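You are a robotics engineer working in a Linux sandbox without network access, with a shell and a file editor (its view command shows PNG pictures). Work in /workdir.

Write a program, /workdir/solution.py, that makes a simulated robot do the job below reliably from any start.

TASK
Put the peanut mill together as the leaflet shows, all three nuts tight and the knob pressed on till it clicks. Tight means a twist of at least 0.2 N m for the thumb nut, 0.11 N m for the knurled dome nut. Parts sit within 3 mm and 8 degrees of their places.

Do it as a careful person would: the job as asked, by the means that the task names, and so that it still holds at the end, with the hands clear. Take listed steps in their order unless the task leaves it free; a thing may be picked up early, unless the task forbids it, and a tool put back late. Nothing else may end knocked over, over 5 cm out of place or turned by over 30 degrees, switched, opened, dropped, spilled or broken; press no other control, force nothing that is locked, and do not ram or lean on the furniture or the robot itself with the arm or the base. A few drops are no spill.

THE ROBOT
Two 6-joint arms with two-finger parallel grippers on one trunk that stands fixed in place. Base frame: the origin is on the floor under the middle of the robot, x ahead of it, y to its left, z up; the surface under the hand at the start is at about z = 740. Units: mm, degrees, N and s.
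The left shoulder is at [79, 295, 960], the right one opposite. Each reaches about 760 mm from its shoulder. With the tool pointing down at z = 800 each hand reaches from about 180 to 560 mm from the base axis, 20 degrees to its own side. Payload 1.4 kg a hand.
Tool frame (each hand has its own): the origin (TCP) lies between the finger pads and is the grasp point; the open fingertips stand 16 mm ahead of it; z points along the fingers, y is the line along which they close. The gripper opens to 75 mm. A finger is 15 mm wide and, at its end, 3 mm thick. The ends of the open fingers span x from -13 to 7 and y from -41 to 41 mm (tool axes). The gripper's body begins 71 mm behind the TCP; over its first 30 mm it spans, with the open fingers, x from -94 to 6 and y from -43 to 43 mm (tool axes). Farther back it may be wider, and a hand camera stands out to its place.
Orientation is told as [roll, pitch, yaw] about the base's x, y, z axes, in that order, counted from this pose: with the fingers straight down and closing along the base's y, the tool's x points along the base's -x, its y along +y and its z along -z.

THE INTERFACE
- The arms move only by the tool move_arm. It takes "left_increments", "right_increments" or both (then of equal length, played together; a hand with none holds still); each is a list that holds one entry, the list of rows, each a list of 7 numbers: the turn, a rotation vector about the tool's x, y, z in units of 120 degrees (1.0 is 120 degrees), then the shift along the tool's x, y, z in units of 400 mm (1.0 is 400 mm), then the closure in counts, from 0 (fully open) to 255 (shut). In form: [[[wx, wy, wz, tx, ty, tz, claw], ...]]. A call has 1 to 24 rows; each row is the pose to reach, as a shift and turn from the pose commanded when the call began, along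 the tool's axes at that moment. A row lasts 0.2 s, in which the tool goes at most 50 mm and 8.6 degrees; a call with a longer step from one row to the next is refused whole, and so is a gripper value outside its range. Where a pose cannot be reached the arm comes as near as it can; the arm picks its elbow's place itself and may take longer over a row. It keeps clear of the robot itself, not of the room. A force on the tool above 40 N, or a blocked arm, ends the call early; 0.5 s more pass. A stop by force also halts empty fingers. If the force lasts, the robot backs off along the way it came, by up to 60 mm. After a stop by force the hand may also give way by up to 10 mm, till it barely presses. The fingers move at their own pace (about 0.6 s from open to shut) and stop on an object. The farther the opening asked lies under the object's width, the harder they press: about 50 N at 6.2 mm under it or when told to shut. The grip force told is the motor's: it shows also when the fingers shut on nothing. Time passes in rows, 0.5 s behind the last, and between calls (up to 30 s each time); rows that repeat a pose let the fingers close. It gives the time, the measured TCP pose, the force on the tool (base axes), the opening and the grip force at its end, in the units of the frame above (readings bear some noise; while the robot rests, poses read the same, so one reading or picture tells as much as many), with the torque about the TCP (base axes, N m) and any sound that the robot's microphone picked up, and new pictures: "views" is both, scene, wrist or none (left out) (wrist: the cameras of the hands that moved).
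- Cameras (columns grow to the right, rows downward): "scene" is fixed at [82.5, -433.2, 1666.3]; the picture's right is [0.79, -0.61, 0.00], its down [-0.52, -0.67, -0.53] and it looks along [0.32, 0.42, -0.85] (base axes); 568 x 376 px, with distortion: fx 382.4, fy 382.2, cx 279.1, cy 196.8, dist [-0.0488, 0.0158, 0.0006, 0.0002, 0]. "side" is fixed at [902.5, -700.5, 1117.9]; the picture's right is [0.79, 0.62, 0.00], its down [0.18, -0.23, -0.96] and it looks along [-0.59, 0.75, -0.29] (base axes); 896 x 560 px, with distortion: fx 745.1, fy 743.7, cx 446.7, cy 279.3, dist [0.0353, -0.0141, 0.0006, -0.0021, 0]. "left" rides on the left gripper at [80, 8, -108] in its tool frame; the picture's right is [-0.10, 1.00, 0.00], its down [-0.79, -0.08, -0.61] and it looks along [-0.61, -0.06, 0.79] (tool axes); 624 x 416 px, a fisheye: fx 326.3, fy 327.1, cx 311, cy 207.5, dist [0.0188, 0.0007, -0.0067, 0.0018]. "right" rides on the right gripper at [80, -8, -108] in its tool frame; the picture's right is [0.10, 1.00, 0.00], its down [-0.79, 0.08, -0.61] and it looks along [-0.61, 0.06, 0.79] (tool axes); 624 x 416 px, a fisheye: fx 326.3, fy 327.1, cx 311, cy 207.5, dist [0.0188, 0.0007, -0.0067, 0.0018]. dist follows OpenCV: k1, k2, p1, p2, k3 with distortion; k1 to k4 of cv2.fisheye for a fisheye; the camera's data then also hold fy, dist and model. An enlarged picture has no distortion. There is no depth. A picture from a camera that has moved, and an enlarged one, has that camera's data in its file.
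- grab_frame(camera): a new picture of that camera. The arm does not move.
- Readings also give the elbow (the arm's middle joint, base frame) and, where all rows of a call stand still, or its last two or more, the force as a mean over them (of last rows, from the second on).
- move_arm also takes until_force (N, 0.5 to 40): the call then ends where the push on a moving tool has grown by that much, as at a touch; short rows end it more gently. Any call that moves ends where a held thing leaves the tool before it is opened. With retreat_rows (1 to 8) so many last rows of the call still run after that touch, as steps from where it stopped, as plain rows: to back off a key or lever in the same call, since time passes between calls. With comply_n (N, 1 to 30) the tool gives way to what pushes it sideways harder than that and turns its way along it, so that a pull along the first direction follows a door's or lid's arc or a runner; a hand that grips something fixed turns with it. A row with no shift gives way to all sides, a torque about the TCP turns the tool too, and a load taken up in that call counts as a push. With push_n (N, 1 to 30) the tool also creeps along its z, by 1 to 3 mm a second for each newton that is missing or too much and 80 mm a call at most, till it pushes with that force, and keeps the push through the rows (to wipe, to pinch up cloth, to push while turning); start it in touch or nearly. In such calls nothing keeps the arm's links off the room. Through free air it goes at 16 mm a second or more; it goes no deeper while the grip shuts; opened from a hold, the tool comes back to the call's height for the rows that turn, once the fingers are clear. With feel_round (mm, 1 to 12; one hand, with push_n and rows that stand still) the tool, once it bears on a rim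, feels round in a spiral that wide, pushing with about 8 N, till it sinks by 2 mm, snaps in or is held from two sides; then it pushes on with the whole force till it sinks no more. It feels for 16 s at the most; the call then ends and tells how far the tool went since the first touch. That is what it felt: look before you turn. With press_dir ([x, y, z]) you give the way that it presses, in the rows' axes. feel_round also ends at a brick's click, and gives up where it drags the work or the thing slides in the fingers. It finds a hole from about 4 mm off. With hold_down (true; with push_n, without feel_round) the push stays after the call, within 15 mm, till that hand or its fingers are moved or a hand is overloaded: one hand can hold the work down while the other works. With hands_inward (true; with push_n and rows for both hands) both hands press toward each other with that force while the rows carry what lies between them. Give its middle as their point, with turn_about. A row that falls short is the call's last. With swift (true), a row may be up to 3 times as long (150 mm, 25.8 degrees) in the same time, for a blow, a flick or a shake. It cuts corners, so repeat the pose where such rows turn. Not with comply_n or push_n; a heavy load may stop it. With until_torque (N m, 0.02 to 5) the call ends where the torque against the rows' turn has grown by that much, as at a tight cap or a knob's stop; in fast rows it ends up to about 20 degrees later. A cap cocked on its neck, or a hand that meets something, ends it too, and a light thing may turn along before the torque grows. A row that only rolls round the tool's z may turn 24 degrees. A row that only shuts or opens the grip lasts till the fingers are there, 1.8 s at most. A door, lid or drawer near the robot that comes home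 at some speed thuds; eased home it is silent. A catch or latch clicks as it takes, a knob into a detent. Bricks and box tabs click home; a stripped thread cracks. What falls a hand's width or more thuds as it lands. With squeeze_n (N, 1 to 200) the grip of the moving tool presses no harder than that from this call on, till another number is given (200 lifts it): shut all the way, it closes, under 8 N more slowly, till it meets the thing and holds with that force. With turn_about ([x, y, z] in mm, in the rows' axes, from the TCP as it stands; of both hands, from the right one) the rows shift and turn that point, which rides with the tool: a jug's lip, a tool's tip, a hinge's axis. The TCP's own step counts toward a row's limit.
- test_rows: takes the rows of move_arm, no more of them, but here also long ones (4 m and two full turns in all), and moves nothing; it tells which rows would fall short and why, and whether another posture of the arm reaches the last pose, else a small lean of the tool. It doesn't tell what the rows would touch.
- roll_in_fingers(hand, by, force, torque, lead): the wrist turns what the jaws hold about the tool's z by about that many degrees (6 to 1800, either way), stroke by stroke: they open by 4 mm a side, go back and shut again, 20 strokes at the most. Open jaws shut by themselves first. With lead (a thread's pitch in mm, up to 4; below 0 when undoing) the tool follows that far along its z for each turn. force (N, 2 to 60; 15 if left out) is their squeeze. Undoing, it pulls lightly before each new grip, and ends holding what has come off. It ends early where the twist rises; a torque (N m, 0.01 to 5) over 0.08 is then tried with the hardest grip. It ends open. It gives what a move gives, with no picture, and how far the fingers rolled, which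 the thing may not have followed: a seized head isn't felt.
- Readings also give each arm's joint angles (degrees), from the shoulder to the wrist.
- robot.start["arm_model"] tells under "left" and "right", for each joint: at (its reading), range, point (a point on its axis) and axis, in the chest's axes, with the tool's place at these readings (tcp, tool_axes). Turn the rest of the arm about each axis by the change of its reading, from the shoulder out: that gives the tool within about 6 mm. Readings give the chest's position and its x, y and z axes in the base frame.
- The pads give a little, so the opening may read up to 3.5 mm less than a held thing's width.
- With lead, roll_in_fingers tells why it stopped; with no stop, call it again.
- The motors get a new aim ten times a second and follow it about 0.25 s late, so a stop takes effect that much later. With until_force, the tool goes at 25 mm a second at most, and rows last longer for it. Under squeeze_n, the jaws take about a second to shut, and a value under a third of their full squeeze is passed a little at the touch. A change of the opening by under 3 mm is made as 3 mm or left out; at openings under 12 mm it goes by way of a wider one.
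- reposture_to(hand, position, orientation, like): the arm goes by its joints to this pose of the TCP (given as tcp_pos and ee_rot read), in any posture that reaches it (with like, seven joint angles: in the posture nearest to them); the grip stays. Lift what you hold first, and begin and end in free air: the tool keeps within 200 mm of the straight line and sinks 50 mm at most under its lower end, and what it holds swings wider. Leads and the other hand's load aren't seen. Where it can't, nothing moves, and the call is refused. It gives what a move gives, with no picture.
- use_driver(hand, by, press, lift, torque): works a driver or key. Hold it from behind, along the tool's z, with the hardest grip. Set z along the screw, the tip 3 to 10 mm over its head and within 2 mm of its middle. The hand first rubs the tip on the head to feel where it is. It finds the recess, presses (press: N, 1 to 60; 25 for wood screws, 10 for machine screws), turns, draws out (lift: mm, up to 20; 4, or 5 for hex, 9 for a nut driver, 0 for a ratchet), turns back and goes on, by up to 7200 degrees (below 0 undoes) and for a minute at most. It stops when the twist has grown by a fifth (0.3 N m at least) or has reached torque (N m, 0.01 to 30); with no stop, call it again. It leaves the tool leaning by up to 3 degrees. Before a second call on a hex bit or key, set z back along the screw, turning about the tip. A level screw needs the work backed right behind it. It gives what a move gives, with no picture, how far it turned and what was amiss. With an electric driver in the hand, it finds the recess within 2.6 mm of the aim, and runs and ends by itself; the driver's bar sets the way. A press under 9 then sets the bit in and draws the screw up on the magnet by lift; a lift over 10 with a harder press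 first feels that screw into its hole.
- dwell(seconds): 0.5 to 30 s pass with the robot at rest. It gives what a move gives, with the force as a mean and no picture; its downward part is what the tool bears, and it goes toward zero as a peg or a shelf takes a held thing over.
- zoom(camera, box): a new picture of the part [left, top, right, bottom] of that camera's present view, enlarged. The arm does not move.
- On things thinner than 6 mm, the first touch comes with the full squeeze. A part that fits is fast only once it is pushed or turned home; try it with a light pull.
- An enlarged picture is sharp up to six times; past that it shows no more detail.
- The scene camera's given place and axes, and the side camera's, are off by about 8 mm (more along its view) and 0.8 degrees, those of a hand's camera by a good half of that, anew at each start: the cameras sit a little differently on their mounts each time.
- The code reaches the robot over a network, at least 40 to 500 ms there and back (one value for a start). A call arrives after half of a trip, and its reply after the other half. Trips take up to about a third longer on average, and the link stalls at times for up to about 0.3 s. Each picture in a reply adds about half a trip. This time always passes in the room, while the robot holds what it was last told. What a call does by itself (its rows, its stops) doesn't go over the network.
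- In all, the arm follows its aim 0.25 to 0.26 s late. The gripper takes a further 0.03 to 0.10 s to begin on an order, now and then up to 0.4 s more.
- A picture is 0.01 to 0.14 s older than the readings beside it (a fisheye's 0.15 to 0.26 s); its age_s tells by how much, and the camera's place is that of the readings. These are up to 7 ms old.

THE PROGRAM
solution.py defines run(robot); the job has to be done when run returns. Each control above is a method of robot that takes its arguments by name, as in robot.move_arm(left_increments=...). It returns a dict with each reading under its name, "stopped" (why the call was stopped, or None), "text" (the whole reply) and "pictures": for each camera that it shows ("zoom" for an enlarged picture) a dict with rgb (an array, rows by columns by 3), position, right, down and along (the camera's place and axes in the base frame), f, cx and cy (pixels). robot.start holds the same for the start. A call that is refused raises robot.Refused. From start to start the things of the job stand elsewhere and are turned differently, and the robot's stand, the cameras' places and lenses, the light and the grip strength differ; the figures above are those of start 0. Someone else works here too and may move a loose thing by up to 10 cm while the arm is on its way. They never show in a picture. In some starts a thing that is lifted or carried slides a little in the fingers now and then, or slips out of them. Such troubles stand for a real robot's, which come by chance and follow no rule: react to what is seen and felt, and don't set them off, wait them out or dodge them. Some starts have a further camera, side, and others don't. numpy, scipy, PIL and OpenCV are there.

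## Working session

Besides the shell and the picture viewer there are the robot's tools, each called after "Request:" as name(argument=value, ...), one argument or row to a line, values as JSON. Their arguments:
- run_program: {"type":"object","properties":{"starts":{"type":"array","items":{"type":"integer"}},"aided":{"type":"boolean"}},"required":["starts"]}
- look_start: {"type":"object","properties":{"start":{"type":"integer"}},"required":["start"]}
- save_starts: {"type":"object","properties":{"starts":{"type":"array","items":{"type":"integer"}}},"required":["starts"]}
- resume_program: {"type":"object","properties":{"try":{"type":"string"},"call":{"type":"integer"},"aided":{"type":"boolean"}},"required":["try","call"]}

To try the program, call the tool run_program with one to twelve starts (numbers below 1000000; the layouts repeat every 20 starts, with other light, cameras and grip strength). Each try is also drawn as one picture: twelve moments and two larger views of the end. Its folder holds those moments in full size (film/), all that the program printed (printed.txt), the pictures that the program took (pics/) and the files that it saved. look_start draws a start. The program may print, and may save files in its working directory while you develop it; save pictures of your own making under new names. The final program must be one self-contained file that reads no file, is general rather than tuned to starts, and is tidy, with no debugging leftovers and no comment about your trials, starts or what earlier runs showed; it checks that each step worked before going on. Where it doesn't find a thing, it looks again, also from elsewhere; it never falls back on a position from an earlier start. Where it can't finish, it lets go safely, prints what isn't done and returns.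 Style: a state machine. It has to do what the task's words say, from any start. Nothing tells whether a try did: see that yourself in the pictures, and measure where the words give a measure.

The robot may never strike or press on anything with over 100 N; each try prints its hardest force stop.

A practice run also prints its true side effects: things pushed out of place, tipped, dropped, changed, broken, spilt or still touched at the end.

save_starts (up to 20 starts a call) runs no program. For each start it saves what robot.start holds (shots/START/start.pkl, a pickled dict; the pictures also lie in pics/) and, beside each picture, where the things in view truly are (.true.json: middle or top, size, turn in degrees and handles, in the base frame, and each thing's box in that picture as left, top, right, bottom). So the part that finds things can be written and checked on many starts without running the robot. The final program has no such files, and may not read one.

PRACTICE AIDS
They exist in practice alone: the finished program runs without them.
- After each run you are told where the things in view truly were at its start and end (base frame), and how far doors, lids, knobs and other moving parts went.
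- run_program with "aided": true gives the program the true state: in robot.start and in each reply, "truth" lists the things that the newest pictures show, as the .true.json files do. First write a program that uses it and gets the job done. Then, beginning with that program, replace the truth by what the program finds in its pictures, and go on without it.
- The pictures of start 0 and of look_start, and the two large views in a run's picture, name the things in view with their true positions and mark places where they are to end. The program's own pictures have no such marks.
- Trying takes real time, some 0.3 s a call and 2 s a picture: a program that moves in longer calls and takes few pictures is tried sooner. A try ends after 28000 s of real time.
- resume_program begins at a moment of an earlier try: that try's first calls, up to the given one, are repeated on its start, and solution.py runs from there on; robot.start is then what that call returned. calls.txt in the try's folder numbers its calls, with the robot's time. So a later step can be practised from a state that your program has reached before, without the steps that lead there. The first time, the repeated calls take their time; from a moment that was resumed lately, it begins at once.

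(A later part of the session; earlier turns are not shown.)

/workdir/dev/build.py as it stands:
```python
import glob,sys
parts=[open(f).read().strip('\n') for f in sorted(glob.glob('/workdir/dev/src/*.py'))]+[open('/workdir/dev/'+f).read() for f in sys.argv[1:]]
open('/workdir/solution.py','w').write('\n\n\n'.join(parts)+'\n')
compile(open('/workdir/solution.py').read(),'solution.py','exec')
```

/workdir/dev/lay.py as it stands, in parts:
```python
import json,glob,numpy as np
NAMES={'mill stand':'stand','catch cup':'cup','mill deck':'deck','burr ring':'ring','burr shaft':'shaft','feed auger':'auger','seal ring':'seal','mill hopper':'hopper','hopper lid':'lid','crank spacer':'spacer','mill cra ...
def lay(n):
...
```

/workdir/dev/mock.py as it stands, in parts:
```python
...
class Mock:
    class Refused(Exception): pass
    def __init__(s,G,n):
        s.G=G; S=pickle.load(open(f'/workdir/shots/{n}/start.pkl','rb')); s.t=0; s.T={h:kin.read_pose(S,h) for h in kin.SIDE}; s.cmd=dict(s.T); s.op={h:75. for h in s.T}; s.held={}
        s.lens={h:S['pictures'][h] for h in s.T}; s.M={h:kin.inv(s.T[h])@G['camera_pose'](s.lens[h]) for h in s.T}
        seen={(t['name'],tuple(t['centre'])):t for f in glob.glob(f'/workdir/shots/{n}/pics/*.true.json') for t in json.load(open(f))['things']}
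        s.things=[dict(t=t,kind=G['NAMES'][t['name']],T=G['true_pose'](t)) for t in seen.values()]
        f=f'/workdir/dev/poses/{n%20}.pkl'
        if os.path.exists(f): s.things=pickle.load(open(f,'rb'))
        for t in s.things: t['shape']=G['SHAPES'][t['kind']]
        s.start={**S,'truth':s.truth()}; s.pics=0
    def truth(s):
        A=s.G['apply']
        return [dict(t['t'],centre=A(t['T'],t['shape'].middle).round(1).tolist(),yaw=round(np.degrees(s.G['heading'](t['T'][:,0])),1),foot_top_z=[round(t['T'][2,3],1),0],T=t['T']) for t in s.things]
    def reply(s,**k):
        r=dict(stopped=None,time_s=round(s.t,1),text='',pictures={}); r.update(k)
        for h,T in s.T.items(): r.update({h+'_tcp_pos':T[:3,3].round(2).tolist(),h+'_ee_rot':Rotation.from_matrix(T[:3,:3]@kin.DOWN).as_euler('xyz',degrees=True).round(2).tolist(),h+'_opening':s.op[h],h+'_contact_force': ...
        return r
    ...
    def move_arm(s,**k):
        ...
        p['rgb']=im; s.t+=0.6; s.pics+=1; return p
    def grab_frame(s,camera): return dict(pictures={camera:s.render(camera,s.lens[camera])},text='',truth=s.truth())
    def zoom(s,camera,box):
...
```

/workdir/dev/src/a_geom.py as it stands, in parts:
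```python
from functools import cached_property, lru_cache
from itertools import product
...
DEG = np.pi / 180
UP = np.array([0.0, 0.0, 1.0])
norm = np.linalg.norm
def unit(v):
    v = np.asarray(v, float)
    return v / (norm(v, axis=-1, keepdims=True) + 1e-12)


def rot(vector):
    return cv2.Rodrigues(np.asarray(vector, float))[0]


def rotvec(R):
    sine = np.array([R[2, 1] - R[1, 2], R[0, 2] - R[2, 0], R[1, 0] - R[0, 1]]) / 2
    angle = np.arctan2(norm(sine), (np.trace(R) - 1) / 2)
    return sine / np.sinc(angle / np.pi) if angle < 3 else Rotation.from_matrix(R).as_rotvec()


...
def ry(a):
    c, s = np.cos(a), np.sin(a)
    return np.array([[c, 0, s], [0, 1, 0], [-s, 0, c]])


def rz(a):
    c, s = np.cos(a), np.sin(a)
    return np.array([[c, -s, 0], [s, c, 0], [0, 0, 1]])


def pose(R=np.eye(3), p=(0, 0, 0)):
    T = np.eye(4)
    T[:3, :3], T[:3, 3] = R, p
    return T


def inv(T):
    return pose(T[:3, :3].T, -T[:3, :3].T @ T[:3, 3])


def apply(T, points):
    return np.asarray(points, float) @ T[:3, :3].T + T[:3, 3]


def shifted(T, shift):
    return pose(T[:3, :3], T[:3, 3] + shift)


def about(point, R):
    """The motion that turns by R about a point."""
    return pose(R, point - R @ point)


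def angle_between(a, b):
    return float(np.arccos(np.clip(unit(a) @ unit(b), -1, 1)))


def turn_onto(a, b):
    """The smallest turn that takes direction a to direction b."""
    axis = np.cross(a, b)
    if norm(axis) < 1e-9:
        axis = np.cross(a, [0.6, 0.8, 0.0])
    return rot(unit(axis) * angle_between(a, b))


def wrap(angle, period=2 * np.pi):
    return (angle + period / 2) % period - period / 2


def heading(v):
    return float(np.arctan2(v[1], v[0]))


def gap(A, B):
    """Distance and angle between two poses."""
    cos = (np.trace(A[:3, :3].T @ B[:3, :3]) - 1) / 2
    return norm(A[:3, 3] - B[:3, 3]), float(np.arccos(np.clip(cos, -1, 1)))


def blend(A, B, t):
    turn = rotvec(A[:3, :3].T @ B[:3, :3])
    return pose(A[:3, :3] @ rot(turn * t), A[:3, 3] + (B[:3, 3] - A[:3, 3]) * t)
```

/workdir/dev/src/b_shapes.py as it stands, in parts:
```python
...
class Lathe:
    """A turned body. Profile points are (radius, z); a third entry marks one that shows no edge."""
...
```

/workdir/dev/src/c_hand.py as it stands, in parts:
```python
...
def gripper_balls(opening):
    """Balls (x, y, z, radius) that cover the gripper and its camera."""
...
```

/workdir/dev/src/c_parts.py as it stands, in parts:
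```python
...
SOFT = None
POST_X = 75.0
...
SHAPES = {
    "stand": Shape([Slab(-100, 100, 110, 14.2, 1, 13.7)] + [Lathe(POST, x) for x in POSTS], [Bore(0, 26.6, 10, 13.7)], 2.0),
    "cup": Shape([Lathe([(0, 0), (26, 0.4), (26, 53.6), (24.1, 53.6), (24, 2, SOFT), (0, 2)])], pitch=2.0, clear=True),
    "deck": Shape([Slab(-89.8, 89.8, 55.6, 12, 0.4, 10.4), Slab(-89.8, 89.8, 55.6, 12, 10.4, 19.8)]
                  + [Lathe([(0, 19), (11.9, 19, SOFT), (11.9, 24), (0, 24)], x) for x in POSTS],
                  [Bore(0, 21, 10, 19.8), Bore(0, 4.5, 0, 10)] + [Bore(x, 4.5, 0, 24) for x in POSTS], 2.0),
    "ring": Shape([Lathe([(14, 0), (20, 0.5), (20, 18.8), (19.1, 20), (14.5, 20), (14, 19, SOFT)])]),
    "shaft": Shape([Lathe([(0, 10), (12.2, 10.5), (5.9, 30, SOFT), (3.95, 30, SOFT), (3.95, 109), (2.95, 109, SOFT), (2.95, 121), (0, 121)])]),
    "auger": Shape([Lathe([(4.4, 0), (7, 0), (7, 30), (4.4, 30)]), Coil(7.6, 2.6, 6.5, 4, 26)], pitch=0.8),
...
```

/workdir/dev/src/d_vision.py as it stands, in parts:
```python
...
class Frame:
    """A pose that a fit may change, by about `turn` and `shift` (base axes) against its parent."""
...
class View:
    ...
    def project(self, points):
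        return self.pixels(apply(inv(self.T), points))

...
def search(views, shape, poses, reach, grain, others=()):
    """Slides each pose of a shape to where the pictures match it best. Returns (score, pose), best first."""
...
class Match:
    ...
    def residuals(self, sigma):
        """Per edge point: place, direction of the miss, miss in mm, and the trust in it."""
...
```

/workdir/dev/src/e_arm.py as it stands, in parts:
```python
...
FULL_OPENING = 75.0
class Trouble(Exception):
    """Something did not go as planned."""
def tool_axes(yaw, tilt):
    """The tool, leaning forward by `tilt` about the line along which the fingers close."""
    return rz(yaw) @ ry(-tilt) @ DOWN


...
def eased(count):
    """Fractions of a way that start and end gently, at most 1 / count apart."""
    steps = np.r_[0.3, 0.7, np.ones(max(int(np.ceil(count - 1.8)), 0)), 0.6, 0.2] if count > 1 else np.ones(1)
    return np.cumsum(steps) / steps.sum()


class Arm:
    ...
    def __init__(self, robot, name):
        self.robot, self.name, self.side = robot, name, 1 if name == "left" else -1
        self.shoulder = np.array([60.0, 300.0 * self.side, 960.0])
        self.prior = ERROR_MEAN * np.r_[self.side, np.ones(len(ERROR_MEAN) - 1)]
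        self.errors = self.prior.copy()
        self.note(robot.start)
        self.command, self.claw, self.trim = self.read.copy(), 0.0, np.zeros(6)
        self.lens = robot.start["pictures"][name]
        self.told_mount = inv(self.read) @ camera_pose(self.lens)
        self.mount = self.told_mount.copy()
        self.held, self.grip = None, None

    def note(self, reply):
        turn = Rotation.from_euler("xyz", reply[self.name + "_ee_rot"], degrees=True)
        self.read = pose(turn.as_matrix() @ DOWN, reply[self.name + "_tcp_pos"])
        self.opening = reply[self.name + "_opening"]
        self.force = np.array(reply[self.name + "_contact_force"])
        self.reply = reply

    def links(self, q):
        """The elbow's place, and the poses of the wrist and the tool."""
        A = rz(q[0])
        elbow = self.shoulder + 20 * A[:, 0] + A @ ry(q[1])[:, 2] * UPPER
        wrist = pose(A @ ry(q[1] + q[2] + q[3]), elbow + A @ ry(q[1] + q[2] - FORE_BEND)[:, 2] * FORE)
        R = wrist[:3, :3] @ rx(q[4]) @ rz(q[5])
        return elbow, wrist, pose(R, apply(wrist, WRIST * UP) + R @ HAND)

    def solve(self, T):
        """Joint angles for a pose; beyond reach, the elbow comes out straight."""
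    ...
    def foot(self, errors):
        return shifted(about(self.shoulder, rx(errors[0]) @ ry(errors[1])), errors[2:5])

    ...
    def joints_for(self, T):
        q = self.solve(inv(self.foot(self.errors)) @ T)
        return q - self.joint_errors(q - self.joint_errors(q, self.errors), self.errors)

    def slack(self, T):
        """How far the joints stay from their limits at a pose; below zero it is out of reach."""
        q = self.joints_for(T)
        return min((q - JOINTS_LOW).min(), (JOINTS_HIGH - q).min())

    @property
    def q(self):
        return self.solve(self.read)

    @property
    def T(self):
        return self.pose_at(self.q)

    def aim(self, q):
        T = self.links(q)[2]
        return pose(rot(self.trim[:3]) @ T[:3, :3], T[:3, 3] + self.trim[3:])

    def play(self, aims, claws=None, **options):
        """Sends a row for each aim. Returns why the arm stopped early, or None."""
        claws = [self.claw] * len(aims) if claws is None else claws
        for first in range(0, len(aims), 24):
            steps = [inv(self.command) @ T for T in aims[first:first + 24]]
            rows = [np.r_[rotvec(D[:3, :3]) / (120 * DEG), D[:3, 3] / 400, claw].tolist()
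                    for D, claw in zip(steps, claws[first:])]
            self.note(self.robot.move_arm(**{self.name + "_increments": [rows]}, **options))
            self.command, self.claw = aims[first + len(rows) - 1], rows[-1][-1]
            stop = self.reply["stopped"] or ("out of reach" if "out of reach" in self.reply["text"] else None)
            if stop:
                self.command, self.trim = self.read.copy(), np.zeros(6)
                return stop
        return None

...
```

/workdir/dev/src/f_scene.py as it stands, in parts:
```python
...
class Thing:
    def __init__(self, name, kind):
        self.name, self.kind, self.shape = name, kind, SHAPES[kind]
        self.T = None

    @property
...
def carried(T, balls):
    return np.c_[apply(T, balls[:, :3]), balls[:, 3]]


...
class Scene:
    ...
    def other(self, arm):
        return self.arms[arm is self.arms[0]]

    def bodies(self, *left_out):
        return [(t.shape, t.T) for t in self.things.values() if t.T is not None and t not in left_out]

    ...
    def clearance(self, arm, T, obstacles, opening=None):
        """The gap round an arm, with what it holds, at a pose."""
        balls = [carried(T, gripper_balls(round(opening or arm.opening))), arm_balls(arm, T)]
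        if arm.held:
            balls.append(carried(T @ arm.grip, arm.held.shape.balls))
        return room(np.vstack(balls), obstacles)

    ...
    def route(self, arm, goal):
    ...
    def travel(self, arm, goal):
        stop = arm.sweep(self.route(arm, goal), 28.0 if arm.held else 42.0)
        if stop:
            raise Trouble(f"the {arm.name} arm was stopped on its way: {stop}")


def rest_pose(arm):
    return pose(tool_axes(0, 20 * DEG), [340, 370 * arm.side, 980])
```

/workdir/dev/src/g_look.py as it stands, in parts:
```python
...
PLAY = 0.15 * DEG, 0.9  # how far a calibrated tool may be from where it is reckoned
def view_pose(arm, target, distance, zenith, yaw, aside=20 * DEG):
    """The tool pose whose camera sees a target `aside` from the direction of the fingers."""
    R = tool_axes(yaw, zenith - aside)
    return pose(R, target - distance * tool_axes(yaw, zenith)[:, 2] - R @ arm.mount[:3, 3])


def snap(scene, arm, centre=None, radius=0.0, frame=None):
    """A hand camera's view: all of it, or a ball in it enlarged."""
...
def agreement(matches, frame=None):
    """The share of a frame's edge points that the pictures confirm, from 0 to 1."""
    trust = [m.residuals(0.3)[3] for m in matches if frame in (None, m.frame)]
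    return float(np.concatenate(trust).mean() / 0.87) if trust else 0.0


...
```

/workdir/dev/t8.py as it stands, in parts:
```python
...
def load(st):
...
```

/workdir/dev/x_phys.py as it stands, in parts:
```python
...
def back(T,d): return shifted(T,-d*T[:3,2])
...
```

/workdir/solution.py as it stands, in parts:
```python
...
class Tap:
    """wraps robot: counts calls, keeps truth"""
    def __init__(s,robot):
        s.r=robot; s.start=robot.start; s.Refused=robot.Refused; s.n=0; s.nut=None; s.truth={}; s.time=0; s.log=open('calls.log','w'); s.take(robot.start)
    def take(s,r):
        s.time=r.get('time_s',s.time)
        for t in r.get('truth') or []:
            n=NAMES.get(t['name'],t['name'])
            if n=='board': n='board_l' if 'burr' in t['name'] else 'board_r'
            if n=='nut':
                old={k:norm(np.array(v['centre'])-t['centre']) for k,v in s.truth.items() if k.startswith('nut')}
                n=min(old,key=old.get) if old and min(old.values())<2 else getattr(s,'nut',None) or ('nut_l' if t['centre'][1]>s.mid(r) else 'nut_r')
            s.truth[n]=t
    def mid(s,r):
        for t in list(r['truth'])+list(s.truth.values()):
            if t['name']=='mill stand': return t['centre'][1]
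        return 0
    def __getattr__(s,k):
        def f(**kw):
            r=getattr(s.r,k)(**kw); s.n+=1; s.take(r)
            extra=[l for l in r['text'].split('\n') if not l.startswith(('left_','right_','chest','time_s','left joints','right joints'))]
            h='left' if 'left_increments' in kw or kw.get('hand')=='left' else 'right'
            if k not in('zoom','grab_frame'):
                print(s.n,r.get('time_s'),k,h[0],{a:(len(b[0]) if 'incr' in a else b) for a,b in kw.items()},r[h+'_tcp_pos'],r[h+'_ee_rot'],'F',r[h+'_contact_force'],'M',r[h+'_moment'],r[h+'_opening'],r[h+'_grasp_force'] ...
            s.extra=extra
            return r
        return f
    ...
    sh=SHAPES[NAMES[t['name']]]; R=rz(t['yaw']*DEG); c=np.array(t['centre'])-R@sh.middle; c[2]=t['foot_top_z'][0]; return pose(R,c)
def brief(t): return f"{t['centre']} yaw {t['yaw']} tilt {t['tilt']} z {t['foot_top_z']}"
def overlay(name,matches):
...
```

View /workdir/m.png

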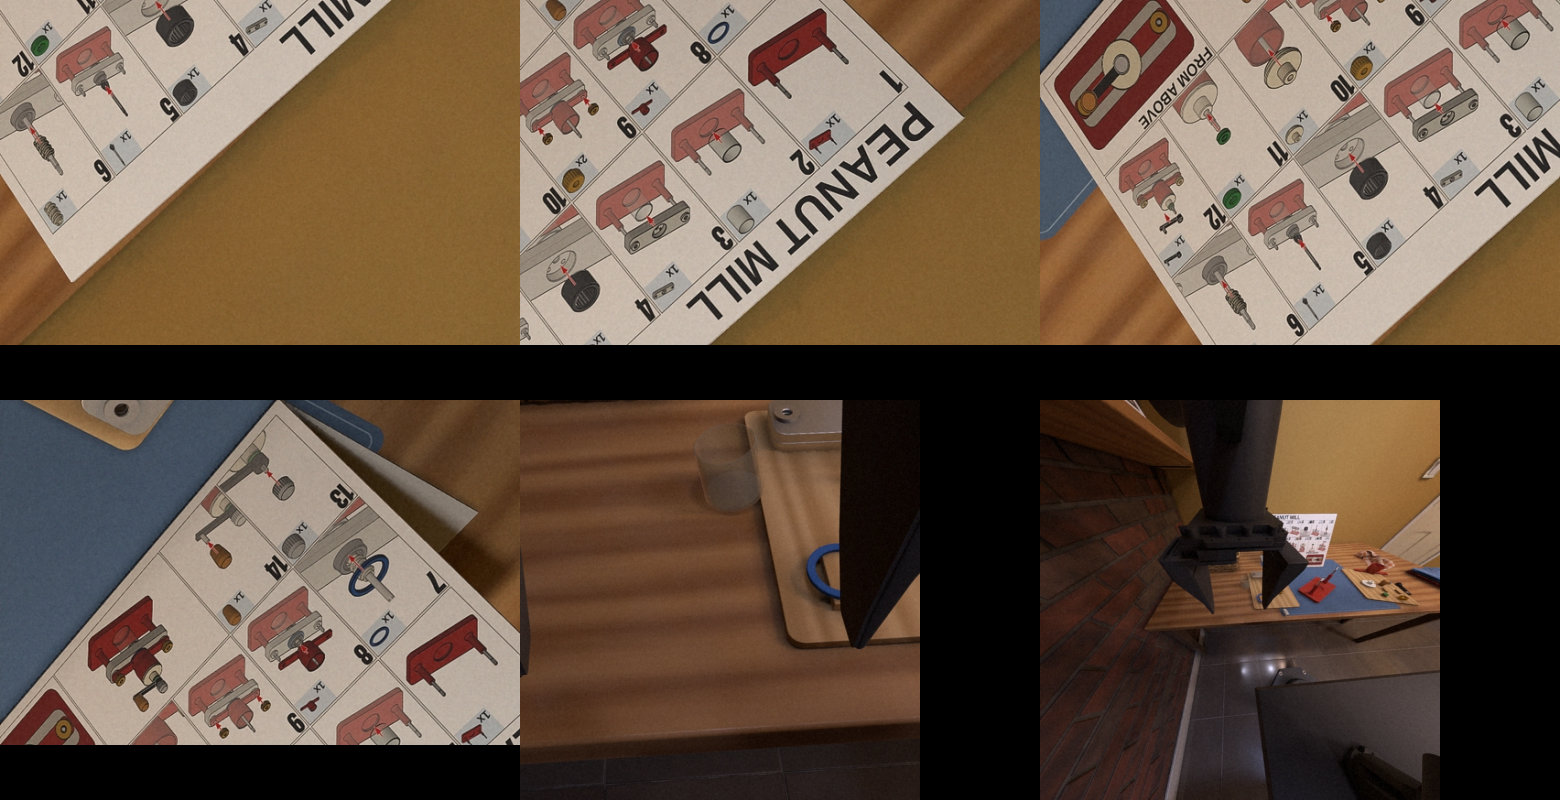

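```bash
cd /workdir/dev && python3 - <<'E'
import re
def sub(f,a,b,n=1):
    s=open('src/'+f).read(); assert a in s,(f,a); open('src/'+f,'w').write(s.replace(a,b,n))
sub('e_arm.py',"        self.errors = self.prior.copy()\n","        self.errors, self.bias = self.prior.copy(), np.eye(4)\n")
sub('e_arm.py','''        self.reply = reply
''','''        self.moment = np.array(reply[self.name + "_moment"])
        self.reply = reply
''')
sub('e_arm.py',"        return shifted(about(self.shoulder, rx","        return self.bias @ shifted(about(self.shoulder, rx")
sub('e_arm.py','''        T = self.links(q)[2]
        return pose(rot(self.trim[:3]) @ T[:3, :3], T[:3, 3] + self.trim[3:])
''','''        T, (turn, shift) = self.links(q)[2], self.trim.reshape(2, 3) @ rz(q[0]).T
        return pose(rot(turn) @ T[:3, :3], T[:3, 3] + shift)
''')
s=open('src/e_arm.py').read()
s=s[:s.index('    def play(')]+'''    def play(self, aims, **options):
        """Sends a row for each aim. Returns whether a torque that was asked for ended it."""
        for first in range(0, len(aims), 24):
            steps = [inv(self.command) @ T for T in aims[first:first + 24]]
            rows = [np.r_[rotvec(D[:3, :3]) / (120 * DEG), D[:3, 3] / 400, self.claw].tolist() for D in steps]
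            self.note(self.robot.move_arm(**{self.name + "_increments": [rows]}, **options))
            self.command = aims[first + len(rows) - 1]
            stop = self.reply["stopped"] or ("out of reach" if "out of reach" in self.reply["text"] else None)
            if stop:
                self.command, self.trim = self.read.copy(), np.zeros(6)
                if "until_torque" in options and "torque" in stop:
                    return True
                raise Trouble(f"the {self.name} arm stopped: {stop}")
        return False

    def follow(self, poses, **options):
        return self.play([self.aim(self.joints_for(T)) for T in poses], **options)

    def glide(self, end, step):
        distance, angle = gap(self.command, end)
        self.play([blend(self.command, end, t) for t in eased(max(distance / step, angle / (6 * DEG)))] + [end])

    def line(self, goal, step=20.0):
        """Goes straight to a pose, by at most `step` mm a row."""
        self.glide(self.aim(self.joints_for(goal)), step)

    def relax(self):
        """Stops pushing and pulling."""
        self.trim = np.zeros(6)
        self.glide(self.read, 8.0)

    def sweep(self, route, step):
        """Goes by its joints through the postures of a route."""
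        aims, here = [], self.solve(self.command)
        for there in (self.solve(self.aim(q)) for q in route):
            probes = [self.links(q)[2] for q in np.linspace(here, there, 13)]
            distance, angle = np.max([gap(A, B) for A, B in zip(probes, probes[1:])], axis=0)
            count = max(12 * distance / step, 12 * angle / (8 * DEG), np.abs(there - here).max() / (8 * DEG))
            aims += [self.links(here + (there - here) * t)[2] for t in eased(count)]
            here = there
        self.play(aims)

    def miss(self, goal):
        """The turn and shift that are still missing to a pose."""
        T = self.T
        return np.r_[rotvec(goal[:3, :3] @ T[:3, :3].T), goal[:3, 3] - T[:3, 3]]

    def make_up(self, miss, height=True):
        """Aims beyond the goal by what friction and weight hold the tool back."""
        limit = np.r_[[5 * DEG] * 3, 18, 8, 24] if self.held else np.r_[[1.5 * DEG] * 3, 6, 6, 8]
        local = (miss.reshape(2, 3) @ rz(self.q[0])).ravel()
        self.trim = np.clip(self.trim + local * [0.7, 0.7, 0.7, 0.8, 0.8, 0.75 * height], -limit, limit)

    def settle(self, goal, across=0.6, height=1.3, angle=0.7 * DEG, step=20.0, tries=6):
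        """Goes straight to a pose and corrects till the readings show the tool there."""
        for _ in range(tries):
            self.line(goal, step)
            miss = self.miss(goal)
            if norm(miss[3:5]) < across and abs(miss[5]) < height and norm(miss[:3]) < angle:
                return
            self.make_up(miss, abs(miss[5]) > 0.6 * height)

    def jaws(self, opening, squeeze=200):
        self.claw = 255 * (1 - min(opening, FULL_OPENING) / FULL_OPENING)
        self.play([self.command] * 2, squeeze_n=squeeze)
'''
open('src/e_arm.py','w').write(s)
sub('f_scene.py','''        stop = arm.sweep(self.route(arm, goal), 28.0 if arm.held else 42.0)
        if stop:
            raise Trouble(f"the {arm.name} arm was stopped on its way: {stop}")
''','''        arm.bias = np.eye(4)
        if not arm.held:
            arm.trim = np.zeros(6)
        if gap(arm.T, goal) > (6, 0) or gap(arm.T, goal)[1] > 2 * DEG:
            arm.sweep(self.route(arm, goal), 28.0 if arm.held else 42.0)
'''.replace("gap(arm.T, goal) > (6, 0) or","gap(arm.T, goal)[0] > 6 or"))
sub('f_scene.py',"        self.T = None\n","        self.T, self.fitted = None, False\n")
sub('f_scene.py','''    def bodies(self''','''    @property
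    def stand(self):
        return self.things["stand"]

    def bodies(self''')
sub('c_parts.py',"Lathe([(0, 10), (12.2, 10.5)","Lathe([(0, 0), (3.9, 0), (3.9, 10, SOFT), (12.2, 10.5)")
open('src/b_shapes.py','a').write('''

class Squashed:
    """A soft shape that is narrowed along its y axis."""

    def __init__(self, shape, ratio):
        self.shape, self.scale = shape, np.array([1, ratio, 1])
        self.middle, self.radius = shape.middle, shape.radius

    def hides(self, points, eye, margin):
        return self.shape.hides(points / self.scale, eye / self.scale, margin)

    def outline(self, eye):
        points, tangents = self.shape.outline(eye / self.scale)
        return points * self.scale, unit(tangents * self.scale)
''')
sub('a_geom.py',"from functools","from dataclasses import dataclass\nfrom functools")
open('src/a_geom.py','a').write('''

def upright(T):
    return pose(turn_onto(T[:3, 2], UP) @ T[:3, :3], T[:3, 3])
''')
E
cat > src/h_plan.py <<'E'
# ----------------------------------------------------------------------------
# Where the parts go, and how to hold them.
# ----------------------------------------------------------------------------


@dataclass
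class Seat:
    """A part's place on its base. The lifts are heights over that place."""

    base: str
    z: float
    entry: float  # the lift at which a close fit begins
    rest: float = 0.0  # the lift at which the hand lets go
    clear: float = 0.0  # the lift that clears the shaft, if that is more than the entry
    x: float = 0.0
    keyed: bool = False  # whether it has to line up with the stand

    @property
    def hover(self):
        return max(self.entry, self.clear) + 14


SEATS = {
    "cup": Seat("stand", 10, 3.7),
    "deck": Seat("stand", 68, 48, keyed=True),
    "ring": Seat("deck", 10, 10, rest=1.5),
    "shaft": Seat("deck", 0, 20, clear=30),
    "auger": Seat("shaft", 30, 91),
    "seal": Seat("ring", 10, 10, rest=12, clear=101),
    "hopper": Seat("stand", 92, 24, clear=97, keyed=True),
    "left nut": Seat("stand", 97, 19, rest=9.6, x=POST_X),
    "right nut": Seat("stand", 97, 19, rest=9.6, x=-POST_X),
    "lid": Seat("shaft", 68, 53),
    "spacer": Seat("shaft", 92, 29, rest=3),
    "crank": Seat("shaft", 97, 24),
    "dome": Seat("shaft", 109, 12, rest=6),
    "knob": Seat("crank", 5, 17.6, rest=4, x=68.3),
}


@dataclass
class Hold:
    """The fingers meet a part at `height` on its axis, with the point `pad` (tool x and z)."""

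    width: float
    height: float
    pad: tuple
    squeeze: float = 200.0
    inside: bool = False
    shut: float = 0.0

    def tool(self, spin, tilt):
        """The tool's pose in the part's frame."""
        R = tool_axes(spin, tilt)
        return pose(R, UP * self.height - R @ [self.pad[0], 0, self.pad[1]])

    def opening(self, spare):
        return self.width - spare if self.inside else min(self.width + spare, FULL_OPENING)


HOLDS = {
    "post": Hold(16.4, 46, (-2, 3)),
    "cup": Hold(52, 38, (-2, 3), squeeze=20),
    "deck": Hold(34, 17.8, (2, 12), inside=True, shut=60),
    "ring": Hold(40, 16.5, (1.5, 11)),
    "shaft": Hold(8, 80, (-2, 3)),
    "auger": Hold(20.4, 16, (0, 9)),
    "seal": Hold(54.3, 2, (4, 12.5), shut=35),
    "hopper": Hold(60.2, 40, (-2, 3)),
    "nut": Hold(27, 10.5, (1, 10.5)),
    "lid": Hold(22, 19.5, (1, 10.5)),
    "spacer": Hold(20, 3, (3.5, 12.5)),
    "crank": Hold(21.8, 9, (1.5, 11)),
    "dome": Hold(24.4, 8.5, (1.5, 11.5)),
    "knob": Hold(27.3, 25, (0, 7)),
}


def seat_pose(scene, thing, lift=0.0, spin=0.0):
    """A part's pose over its seat: upright, and in line with the spot where the fit begins."""
    seat = SEATS[thing.name]
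    mouth = apply(scene.things[seat.base].T, [seat.x, 0, seat.z + seat.entry])
    return pose(rz(heading(scene.stand.T[:, 0]) + spin), mouth + UP * (lift - seat.entry))


def backed(T, distance, hold=None):
    """A tool pose, drawn back from what it holds."""
    return shifted(T, distance * (0.6 * UP if hold and hold.inside else -T[:3, 2]))


def comfort(arm, *poses):
    """From 0 at the joints' limits to 1 well inside them; below 0 out of reach."""
    return min(min(arm.slack(T) for T in poses) / (35 * DEG), 1.0)


@dataclass
class Grasp:
    score: float
    arm: Arm
    tool: np.ndarray  # in the part's frame
    opening: float
    spin: float = 0.0  # of the part on its seat
    rest: float = 0.0


def pick_room(scene, arm, thing, T, tool):
    """The best opening with which to reach round a part at pose T, and the gap that is left."""
    hold, goal = HOLDS[thing.kind], T @ tool
    if not hold.inside:
        fingers = carried(tool, gripper_balls(round(hold.width + 3)))
        if (thing.shape.distance(fingers[:, :3]) - fingers[:, 3]).min() < 0.3:
            return -9.0, 0.0
    obstacles = scene.obstacles(arm, thing)

    def least(spare):
        gaps = [scene.clearance(arm, backed(goal, d, hold), obstacles, hold.opening(spare)) - d / 15 for d in (0, 12, 25, 45)]
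        return min(*gaps, scene.clearance(arm, goal, obstacles, hold.width), spare / 4)

    return max((round(least(spare), 1), hold.opening(spare)) for spare in (16, 10, 6))


def place_options(scene, arm, thing, tool):
    """The best way to bring a part that is held so to its seat: (score, spin, lift at which to let go)."""
    seat, hold = SEATS[thing.name], HOLDS[thing.kind]
    obstacles = scene.bodies(thing) + scene.furniture
    options = []
    for spin in np.arange(0, 360, 180 if seat.keyed else 15) * DEG:
        top, bottom = (seat_pose(scene, thing, lift, spin) @ tool for lift in (seat.hover + 10, seat.rest))
        if (ease := comfort(arm, top)) > 0.15 and (ease := min(ease, comfort(arm, bottom, backed(bottom, 45, hold)))) > 0.15:
            options.append((4 * ease - abs(arm.joints_for(top)[5]), spin, bottom))
    for score, spin, bottom in sorted(options, key=lambda option: -option[0])[:5]:
        for drop in np.arange(0, max(seat.entry - seat.rest - 45, 1), 8):
            if scene.clearance(arm, shifted(bottom, UP * (drop + 3)), obstacles, hold.opening(10)) > 1.5 + 5 * (drop > 0):
                return score - drop / 10, spin, seat.rest + drop
    return None


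def pick_options(scene, thing, T):
    """All ways to take a part at pose T, best first."""
    hold, options = HOLDS[thing.kind], []
    tilts = (30, 35, 40, 45) if hold.inside else (20, 30, 35, 40, 45, 50, 60, 75, 90, 105, 120, 135, 150, 0, -20, -40, -60, -75, -90, -120)
    for arm, tilt, spin in product(scene.arms, tilts, range(0, 360, 15)):
        tool = hold.tool(spin * DEG, tilt * DEG)
        goal = T @ tool
        if goal[2, 2] < -0.3 and (ease := comfort(arm, goal)) > 0:
            ease = min(ease, comfort(arm, backed(goal, 45, hold), shifted(goal, 30 * UP)))
            if ease > 0:
                options.append((3 * ease - abs(tilt - 35) / 25 - 0.5 * abs(arm.joints_for(goal)[5]), arm, tool))
    for score, arm, tool in sorted(options, key=lambda option: -option[0]):
        least, opening = pick_room(scene, arm, thing, T, tool)
        if least > 0.4:
            yield Grasp(score + least, arm, tool, opening)


def plan_grasp(scene, thing):
    """The best grasp that takes a part from where it lies to its seat, or None."""
    plans = []
    for grasp in pick_options(scene, thing, thing.T):
        if option := place_options(scene, grasp.arm, thing, grasp.tool):
            grasp.score, grasp.spin, grasp.rest = grasp.score + option[0], *option[1:]
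            plans.append(grasp)
            if len(plans) == 30:
                break
    return max(plans, key=lambda grasp: grasp.score, default=None)
E
cat > src/j_work.py <<'E'
# ----------------------------------------------------------------------------
# Handling the parts.
# ----------------------------------------------------------------------------


def look_from(scene, arm, target, yaw, zenith=68 * DEG, distance=270.0, margin=30.0):
    """Brings a camera as near as it can get to the given line of sight on a target."""
    obstacles, options = scene.obstacles(arm), []
    for turn, dip, farther in product(range(-60, 61, 15), (0, -10, 10, -20, -32), (0, -30, 30, 60, 100, 160)):
        T = view_pose(arm, target, distance + farther, zenith + dip * DEG, yaw + turn * DEG)
        options.append(((turn / 25) ** 2 + (dip / 15) ** 2 + (farther / 50) ** 2, T))
    for _, T in sorted(options, key=lambda option: option[0]):
        if arm.slack(T) > 5 * DEG and scene.clearance(arm, T, obstacles, FULL_OPENING) > margin:
            scene.travel(arm, T)
            if arm.opening < FULL_OPENING - 3:
                arm.jaws(FULL_OPENING)
            return
    raise Trouble(f"the {arm.name} camera finds no place to look from")


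def held_shape(arm):
    hold = HOLDS[arm.held.kind]
    return Squashed(arm.held.shape, arm.opening / hold.width) if arm.held.kind == "seal" else arm.held.shape


class Gauge:
    """One look at the mill, and at what the first of the arms holds, that updates all their poses."""

    def __init__(self, scene, arms, centre, radius, reach=3.0):
        self.scene, self.arm = scene, arms[0]
        self.views = [snap(scene, arm, centre, radius) for arm in arms]
        self.tools = [view.frame.T.copy() for view in self.views]
        self.mill = [t for t in scene.things.values() if t.fitted]
        fits = [self.fit(self.arm.grip, reach)]
        if self.arm.held and fits[0][0] < 0.75:
            fits.append(self.fit(self.sought_grip(), reach))
        _, self.frames, self.matches, tool = max(fits, key=lambda result: result[0])
        self.agreement = {thing: agreement(self.matches, frame) for thing, frame in self.frames.items()}
        self.arm.bias = tool @ inv(self.arm.T) @ self.arm.bias
        for thing in self.mill:
            thing.T = self.frames[thing].T
        if self.arm.held:
            self.arm.grip = inv(tool) @ self.frames[self.arm.held].T

    def fit(self, grip, reach):
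        loose = reach / 3
        for view, T in zip(self.views, self.tools):
            view.frame.__init__(T, PLAY[0] * loose, PLAY[1] * loose)
        stand = Frame(self.scene.stand.T, np.array([0, 0, 0.3]) * DEG * loose, np.array([1, 1, 0]) * loose)
        frames = {t: Frame(t.T, 0.3 * DEG, 0.4, stand) for t in self.mill} | {self.scene.stand: stand}
        placed = [(thing.shape, frame) for thing, frame in frames.items()]
        if held := self.arm.held:
            frames[held] = Frame(self.tools[0] @ grip, 2 * DEG, 1.5, self.views[0].frame, apply(self.tools[0], 10 * UP))
            placed.append((held_shape(self.arm), frames[held]))
        matches = fit(self.views, placed, [r for r in (9, 6, 3, 1.8, 1) if r <= reach], self.scene.bodies(*self.mill))
        return agreement(matches, frames.get(held)), frames, matches, self.views[0].frame.T

    def sought_grip(self):
        """How the part lies in the fingers if it has slid."""
        tool = self.views[0].frame.T
        poses = [tool @ about(10 * UP, ry(a * DEG)) @ self.arm.grip for a in range(-18, 19, 6)]
        return inv(tool) @ search(self.views, held_shape(self.arm), poses, 8, 0.8)[0][1]


def close_look(scene, arm, thing):
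    """Measures a loose part from near by. Returns how far it is from where it was thought to be."""
    view = snap(scene, arm, thing.middle, thing.shape.radius + 14)
    others = scene.bodies(thing)
    start = search([view], thing.shape, [thing.T], (9, 9, 0), 0.6 * thing.shape.pitch, others)[0][1]
    flat = abs(thing.T[2, 2]) > 0.999
    frame = Frame(start, np.array([0.4, 0.4, 3] if flat else [4, 4, 4]) * DEG, [5, 5, 0.4 if flat else 2], pivot=thing.middle)
    matches = fit([view], [(thing.shape, frame)], (3, 1.8, 1), others)
    if agreement(matches) < 0.55:
        thing.T = None
        raise Trouble(f"the {thing.name} is not where it was")
    before, thing.T = thing.T, frame.T
    arm.bias = view.frame.T @ inv(arm.T) @ arm.bias
    return gap(before, thing.T)


def pick(scene, thing, grasp):
    arm, hold = grasp.arm, HOLDS[thing.kind]
    arm.jaws(grasp.opening if hold.inside else max(grasp.opening, 45))
    scene.travel(arm, backed(thing.T @ grasp.tool, 45, hold))
    close_look(scene, arm, thing)
    if arm.opening > grasp.opening + 3:
        arm.jaws(grasp.opening)
    goal = thing.T @ grasp.tool
    arm.settle(backed(goal, 22, hold), 1.2, 2.0, 1.5 * DEG, tries=3)
    arm.settle(goal, 0.8, 1.0, 1.5 * DEG, step=8, tries=4)
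    arm.jaws(hold.shut, hold.squeeze)
    if thing.kind != "seal" and not -4.5 < arm.opening - hold.width < 3:
        raise Trouble(f"the fingers did not close on the {thing.name}")
    arm.held, arm.grip, thing.T, thing.fitted = thing, inv(arm.T) @ thing.T, None, False
    arm.grip[1, 3] -= apply(arm.grip, UP * hold.height)[1]
    arm.line(shifted(goal, 32 * UP), 7)
    arm.make_up(arm.miss(shifted(goal, 32 * UP)))


def hover(scene, grasp):
    """Carries the held part to over its seat, and brings the other camera to watch from the side."""
    arm, thing, seat = grasp.arm, grasp.arm.held, SEATS[grasp.arm.held.name]
    scene.travel(arm, seat_pose(scene, thing, seat.hover + 6, grasp.spin) @ inv(arm.grip))
    mouth = seat_pose(scene, thing, seat.entry)[:3, 3]
    look_from(scene, scene.other(arm), mouth, arm.side * 55 * DEG)
    if thing.kind == "seal":
        arm.grip = arm.grip @ pose(rz(heading(arm.grip[1]) - np.pi / 2))
    Gauge(scene, [arm, scene.other(arm)], mouth, 115, reach=9)


class Insertion:
    """Brings the held part down onto its seat."""

    def __init__(self, scene, grasp):
        self.scene, self.arm, self.thing = scene, grasp.arm, grasp.arm.held
        self.seat, self.rest = SEATS[self.thing.name], grasp.rest
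        own = heading(upright(self.arm.T @ self.arm.grip)[:, 0]) - heading(scene.stand.T[:, 0])
        self.spin = grasp.spin if self.seat.keyed else own

    def goal(self, lift, turn=0.0):
        return seat_pose(self.scene, self.thing, lift, self.spin + turn) @ inv(self.arm.grip)

    @property
    def lift(self):
        return (self.arm.T @ self.arm.grip - seat_pose(self.scene, self.thing))[2, 3]

    def look(self):
        centre = (self.arm.T @ self.arm.grip)[:3, 3]
        gauge = Gauge(self.scene, [self.arm, self.scene.other(self.arm)], centre, min(self.thing.shape.radius + 25, 105))
        if gauge.agreement[self.thing] < 0.4:
            raise Trouble(f"the {self.thing.name} does not show in the fingers")

    def align(self, lift):
        angle = (0.3 if self.seat.keyed else 0.7) * DEG
        for _ in range(3):
            self.arm.settle(self.goal(lift), 0.5, 1.5, angle, step=10, tries=4)
            self.look()
            miss = self.arm.miss(self.goal(lift))
            if norm(miss[3:5]) < 1.2 and norm(miss[:3]) < 2 * angle:
                return

    def lower(self, free):
        """Goes down till the part is at rest or held back. Over the lift `free`, nothing guides it."""
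        aim = self.lift
        while self.lift > self.rest + 0.7 and self.lift - aim < 5:
            aim -= 3 if self.lift > free - 3 else np.clip(self.lift - self.rest, 3, 9)
            self.arm.line(self.goal(aim), 3)
            if self.lift > free + 0.5:
                self.arm.make_up(self.arm.miss(self.goal(aim)), height=False)

    def wiggle(self, radius):
        goal = self.goal(self.lift - 5)
        circle = [shifted(goal, rz(a)[:, 0] * radius * min(a / 4, 1)) for a in np.arange(1, 13) * np.pi / 3]
        self.arm.follow(circle + [goal] * 2)

    def twist(self):
        """Turns to and fro till the flats meet."""
        lift = self.lift
        for there in (36, -36):
            turns = np.linspace(0, there * DEG, 8)
            self.arm.follow([self.goal(lift - 5, turn) for turn in [*turns, *turns[::-1]]])
            if self.lift < lift - 2:
                return

    def run(self):
        free = self.seat.entry
        if self.seat.clear:
            self.arm.settle(self.goal(self.seat.hover), 1.5, 4, 2 * DEG)
        for attempt in range(6):
            self.align(free + 3.5)
            self.lower(free)
            while self.lift > self.rest + 2:
                free = self.lift
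                if self.thing.kind == "crank" and free < self.seat.entry - 5:
                    self.twist()
                elif attempt or free < self.seat.entry - 5:
                    self.wiggle(2.5)
                if self.lift > free - 1.5:
                    break
                self.lower(free)
            else:
                return
        raise Trouble(f"the {self.thing.name} does not go onto its seat")


def let_go(scene, arm, spare=12):
    thing, hold = arm.held, HOLDS[arm.held.kind]
    arm.relax()
    thing.T = arm.T @ arm.grip
    arm.held = arm.grip = None
    arm.jaws(hold.opening(spare))


def withdraw(arm, hold):
    arm.line(backed(arm.T, 45, hold), 12)


def seated(scene, arm, thing, lift=0.0):
    """Whether the cameras show a part on its seat."""
    thing.T = pose(upright(thing.T)[:3, :3], seat_pose(scene, thing, lift)[:3, 3])
    thing.fitted = True
    gauge = Gauge(scene, [arm, scene.other(arm)], thing.middle, thing.shape.radius + 25)
    off = norm((thing.T - seat_pose(scene, thing, lift))[:3, 3])
    thing.fitted = gauge.agreement[thing] > 0.5 and off < 2.2 and angle_between(thing.T[:3, 2], UP) < 4 * DEG
    return thing.fitted


def drag_post(scene, arm, post, pivot, goal):
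    """Slides the stand by one post, in an arc about the other."""
    hold, obstacles = HOLDS["post"], scene.obstacles(arm)
    swing, reach = wrap(heading(goal - pivot) - heading(post - pivot)), norm(goal - pivot) / norm(post - pivot)
    shifts = [pivot + rz(swing * t) @ (post - pivot) * (1 + (reach - 1) * t) - post for t in eased(norm(goal - post) / 8)]
    options = []
    for yaw, tilt in product(range(-90, 91, 15), (35, 45, 55)):
        T = shifted(hold.tool(yaw * DEG, tilt * DEG), post)
        ease = comfort(arm, T, backed(T, 60), shifted(T, shifts[-1]))
        if ease > 0 and min(scene.clearance(arm, backed(T, d), obstacles, 42) for d in (0, 20, 40, 60)) > 6:
            options.append((4 * ease - abs(arm.joints_for(T)[5]) - tilt / 50, T))
    if not options:
        return False
    T = max(options, key=lambda option: option[0])[1]
    arm.jaws(42)
    scene.travel(arm, backed(T, 60))
    arm.settle(T, 2, 4, 2 * DEG)
    arm.jaws(0)
    arm.follow([shifted(T, shift) for shift in shifts])
    end, lead = shifted(T, shifts[-1]), np.zeros(3)
    while norm(miss := arm.miss(end)[3:] * [1, 1, 0]) > 8 and norm(lead) < 35:
        lead += unit(miss) * min(0.8 * norm(miss), 20)
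        arm.line(shifted(end, lead), 6)
    arm.relax()
    arm.jaws(42)
    arm.line(backed(arm.T, 70))
    return True
E
cat > x_common.py <<'E'
import os,pickle,time,sys,traceback
cv2.setNumThreads(1); MOCK=globals().get('MOCK')
np.set_printoptions(precision=2,suppress=True,linewidth=190,legacy='1.25')
START=int(os.getcwd().split('start')[-1].split('_')[0]) if 'start' in os.getcwd() else -1
NAMES={'mill stand':'stand','catch cup':'cup','mill deck':'deck','burr ring':'ring','burr shaft':'shaft','feed auger':'auger','seal ring':'seal','mill hopper':'hopper','hopper lid':'lid','crank spacer':'spacer','mill crank':'crank','thumb nut':'nut','knurled dome nut':'dome','crank knob':'knob','burr board':'board','crank board':'board'}
class Tap:
    """wraps robot: counts calls, keeps truth"""
    def __init__(s,robot):
        global TAP; TAP=s
        s.r=robot; s.start=robot.start; s.Refused=robot.Refused; s.n=0; s.truth={}; s.time=0; s.log=open('calls.log','w'); s.out=open('notes.log','w'); s.data=[]; s.take(robot.start)
    def take(s,r):
        s.time=r.get('time_s',s.time)
        for t in r.get('truth') or []:
            n=NAMES.get(t['name'],t['name'])
            if n=='board': n='left board' if 'burr' in t['name'] else 'right board'
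            if n=='nut': n='left nut' if t['centre'][1]>s.mid(r) else 'right nut'
            s.truth[n]=t
    def mid(s,r):
        for t in list(r['truth'])+list(s.truth.values()):
            if t['name']=='mill stand': return t['centre'][1]
        return 0
    def __getattr__(s,k):
        def f(**kw):
            r=getattr(s.r,k)(**kw); s.n+=1; s.take(r)
            extra=[l for l in r['text'].split('\n') if not l.startswith(('left_','right_','chest','time_s','left joints','right joints'))]
            h='left' if 'left_increments' in kw or kw.get('hand')=='left' else 'right'
            if k not in('zoom','grab_frame','test_rows'):
                who=[f.name for f in traceback.extract_stack()[:-1] if f.name not in('play','glide','logged','f')][-3:]
                print(s.n,r.get('time_s'),h[0],'>'.join(who),*[len(b[0]) if 'incr' in a else f'{a}={b}' for a,b in kw.items()],r[h+'_tcp_pos'],r[h+'_ee_rot'],'F',r[h+'_contact_force'],'M',r[h+'_moment'],r[h+'_opening'],r[h+'_grasp_force'],r['stopped'] or '',' / '.join(extra),file=s.log,flush=True)
                if any(extra): note('TEXT',r['stopped'],extra)
            s.extra=extra
            return r
        return f
def note(*a):
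    for f in(TAP.out,TAP.log): print('#',TAP.n,*a,file=f,flush=True)
def true_pose(t):
    sh=SHAPES[NAMES[t['name']]]; R=rz(t['yaw']*DEG); c=np.array(t['centre'])-R@sh.middle; c[2]=t['foot_top_z'][0]; return pose(R,c)
def brief(t): return f"{t['centre']} yaw {t['yaw']} tilt {t['tilt']} z {t['foot_top_z']}".replace('.0','') if t else ''
def overlay(name,matches):
    ims=[]
    for v in {id(m.view):m.view for m in matches}.values():
        im=(255*(v.rgb/255)**0.75).astype(np.uint8)
        for m in matches:
            if m.view is v:
                W,_,_,tr=m.residuals(0.3)
                for u,t in zip(v.project(W),tr): cv2.circle(im,(int(u[0]*16),int(u[1]*16)),12,(0,255,255) if t>0.4 else (255,0,255),-1,cv2.LINE_AA,4)
        ims.append(cv2.copyMakeBorder(im[::-1,::-1],0,max(0,624-im.shape[0]),0,0,0)[:624])
    if ims: cv2.imwrite(name+'.jpg',np.hstack(ims)[...,::-1])
def after(owner,name):
    def deco(g):
        f=owner[name] if isinstance(owner,dict) else getattr(owner,name)
        def logged(*a,**k):
            r=f(*a,**k); g(r,*a,**k); return r
        owner.__setitem__(name,logged) if isinstance(owner,dict) else setattr(owner,name,logged)
    return deco
@after(Arm,'play')
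def _(r,a,*x,**k): TAP.data.append((TAP.n,a.name,a.command,a.read,a.force,a.moment))
@after(globals(),'fit')
def _(r,*x,**k): TAP.matches=r
@after(globals(),'close_look')
def _(r,sc,a,t): overlay(f'{TAP.n:04d}_pre_{t.kind}',TAP.matches); note('close',t.name,round(agreement(TAP.matches),2),t.middle,brief(TAP.truth.get(t.name)))
@after(Gauge,'__init__')
def _(r,g,sc,arms,*x,**k):
    a=g.arm; overlay(f'{TAP.n:04d}_{a.held.kind if a.held else "look"}',g.matches); out=[]
    if a.held:
        T=a.T@a.grip; out=['rel',(T-seat_pose(sc,a.held))[:3,3],'lean',T[:2,2]/DEG,'yaw',round(wrap(heading(T[:,0])-heading(sc.stand.T[:,0]),np.pi)/DEG,1),brief(TAP.truth.get(a.held.name))]
    note('gauge',' '.join(f'{t.kind[:3]}{v:.2f}'.replace('0.','.') for t,v in g.agreement.items() if v),'bias',(a.T-inv(a.bias)@a.T)[:3,3].round(1),round(norm(rotvec(a.bias[:3,:3]))/DEG,1),*out)
E
cat > x_seq.py <<'E'
def setup(robot):
    R=Tap(robot); sc=Scene(R)
    def sync(names=None):
        for n,t in R.truth.items():
            if names is None or n in names: sc.things.setdefault(n,Thing(n,NAMES[t['name']])).T=true_pose(t)
        if sc.stand.T[1,0]<0: sc.stand.T=sc.stand.T@pose(rz(np.pi))
    sync(); sc.stand.fitted=True
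    for a,(e,m) in zip(sc.arms,pickle.load(open(f'/workdir/dev/cal/{START}.pkl','rb'))):
        if MOCK: a.errors[:]=0
        else: a.errors,a.mount=e,m
    for a in sc.arms: sc.travel(a,rest_pose(a)); snap(sc,a)
    sync()
    return R,sc,sync
def move_stand(R,sc,sync):
    bl=np.array(R.truth['shaft']['centre'])+[-20,5,0]; C=np.array([max(bl[0]-90,430),bl[1]-300,740.]); goals=[C+[0,75,0],C-[0,75,0]]
    for it in range(4):
        P=[apply(sc.stand.T,[x,0,0]) for x in (75,-75)]; e=[norm(p-g) for p,g in zip(P,goals)]
        if max(e)<25: break
        k=int(np.argmin([p[0] for p in P])) if min(e)>25 and it==0 else int(np.argmax(e)); a=sc.arms[k]
        ok=drag_post(sc,a,P[k],P[1-k],goals[k]); snap(sc,a); sync(['stand']); note('drag',k,ok,brief(R.truth['stand']),C); sc.travel(a,rest_pose(a))
def step(R,sc,name):
    t=sc.things[name]; t0=time.process_time(); g=plan_grasp(sc,t); a=g.arm
    note('==',name,a.name,'score',round(g.score,1),'open',g.opening,'tilt',round(angle_between(g.tool[:3,2],-UP)/DEG),'q',(a.joints_for(t.T@g.tool)/DEG).round(),'rest',g.rest,'cpu',round(time.process_time()-t0,1))
    o=sc.other(a); sc.travel(o,rest_pose(o))
    pick(sc,t,g); hover(sc,g); I=Insertion(sc,g)
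    try: I.run()
    except Trouble as e: note(e)
    I.look(); lift=I.lift; let_go(sc,a); withdraw(a,HOLDS[t.kind]); ok=seated(sc,a,t,lift if t.kind in('nut','dome','knob') else 0)
    print(name,R.n,R.time,'lift',round(lift,1),ok,brief(R.truth[name])); t.fitted=True
def save(R,sc):
    pickle.dump(dict(n=R.n,truth=R.truth,things={n:(t.kind,t.T,t.fitted) for n,t in sc.things.items()},arms=[{k:v for k,v in vars(a).items() if k!='robot'} for a in sc.arms]),open(f'state_{R.n}.pkl','wb'))
def run(robot):
  try:
    R,sc,sync=setup(robot); move_stand(R,sc,sync)
    for name in {9:'cup deck ring shaft auger seal hopper',6:'deck hopper left_nut right_nut',1:'deck ring shaft hopper lid spacer crank dome knob',15:'cup deck ring seal shaft auger'}[START].split():
        step(R,sc,name.replace('_',' ')); save(R,sc)
  except Exception: print(''.join(traceback.format_exc().splitlines(True)[-7:]))
  pickle.dump(TAP.data,open('data.pkl','wb'))
E
python3 build.py x_common.py x_seq.py && python3 mock.py 1 2>&1 | cut -c1-200 | tail -22; cut -c1-220 /tmp/mock/start1/notes.log | head -20
```

```text
    close_look(scene, arm, thing)
    ~~~~~~~~~~^^^^^^^^^^^^^^^^^^^
  File "solution.py", line 1514, in logged
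    r=f(*a,**k); g(r,*a,**k); return r
  File "solution.py", line 1300, in close_look
    raise Trouble(f"the {thing.name} is not where it was")
solution.Trouble: the deck is not where it was

mock 1 sim 91 pics 7 cpu 4
# 13 drag 1 True [482.1, 53.9, 798.5] yaw -134 tilt 0 z [740, 0] [430.  75. 740.]
# 23 drag 0 True [377.9, 96.1, 798.5] yaw -134 tilt 0 z [740, 0] [430.  75. 740.]
# 33 drag 1 True [482.1, 53.9, 798.5] yaw -134 tilt 0 z [740, 0] [430.  75. 740.]
# 43 drag 0 True [377.9, 96.1, 798.5] yaw -134 tilt 0 z [740, 0] [430.  75. 740.]
# 44 == deck left score 10.3 open 18 tilt 30 q [  6.  57.  69.  27. -12. -21.] rest 0.0 cpu 1.4
```

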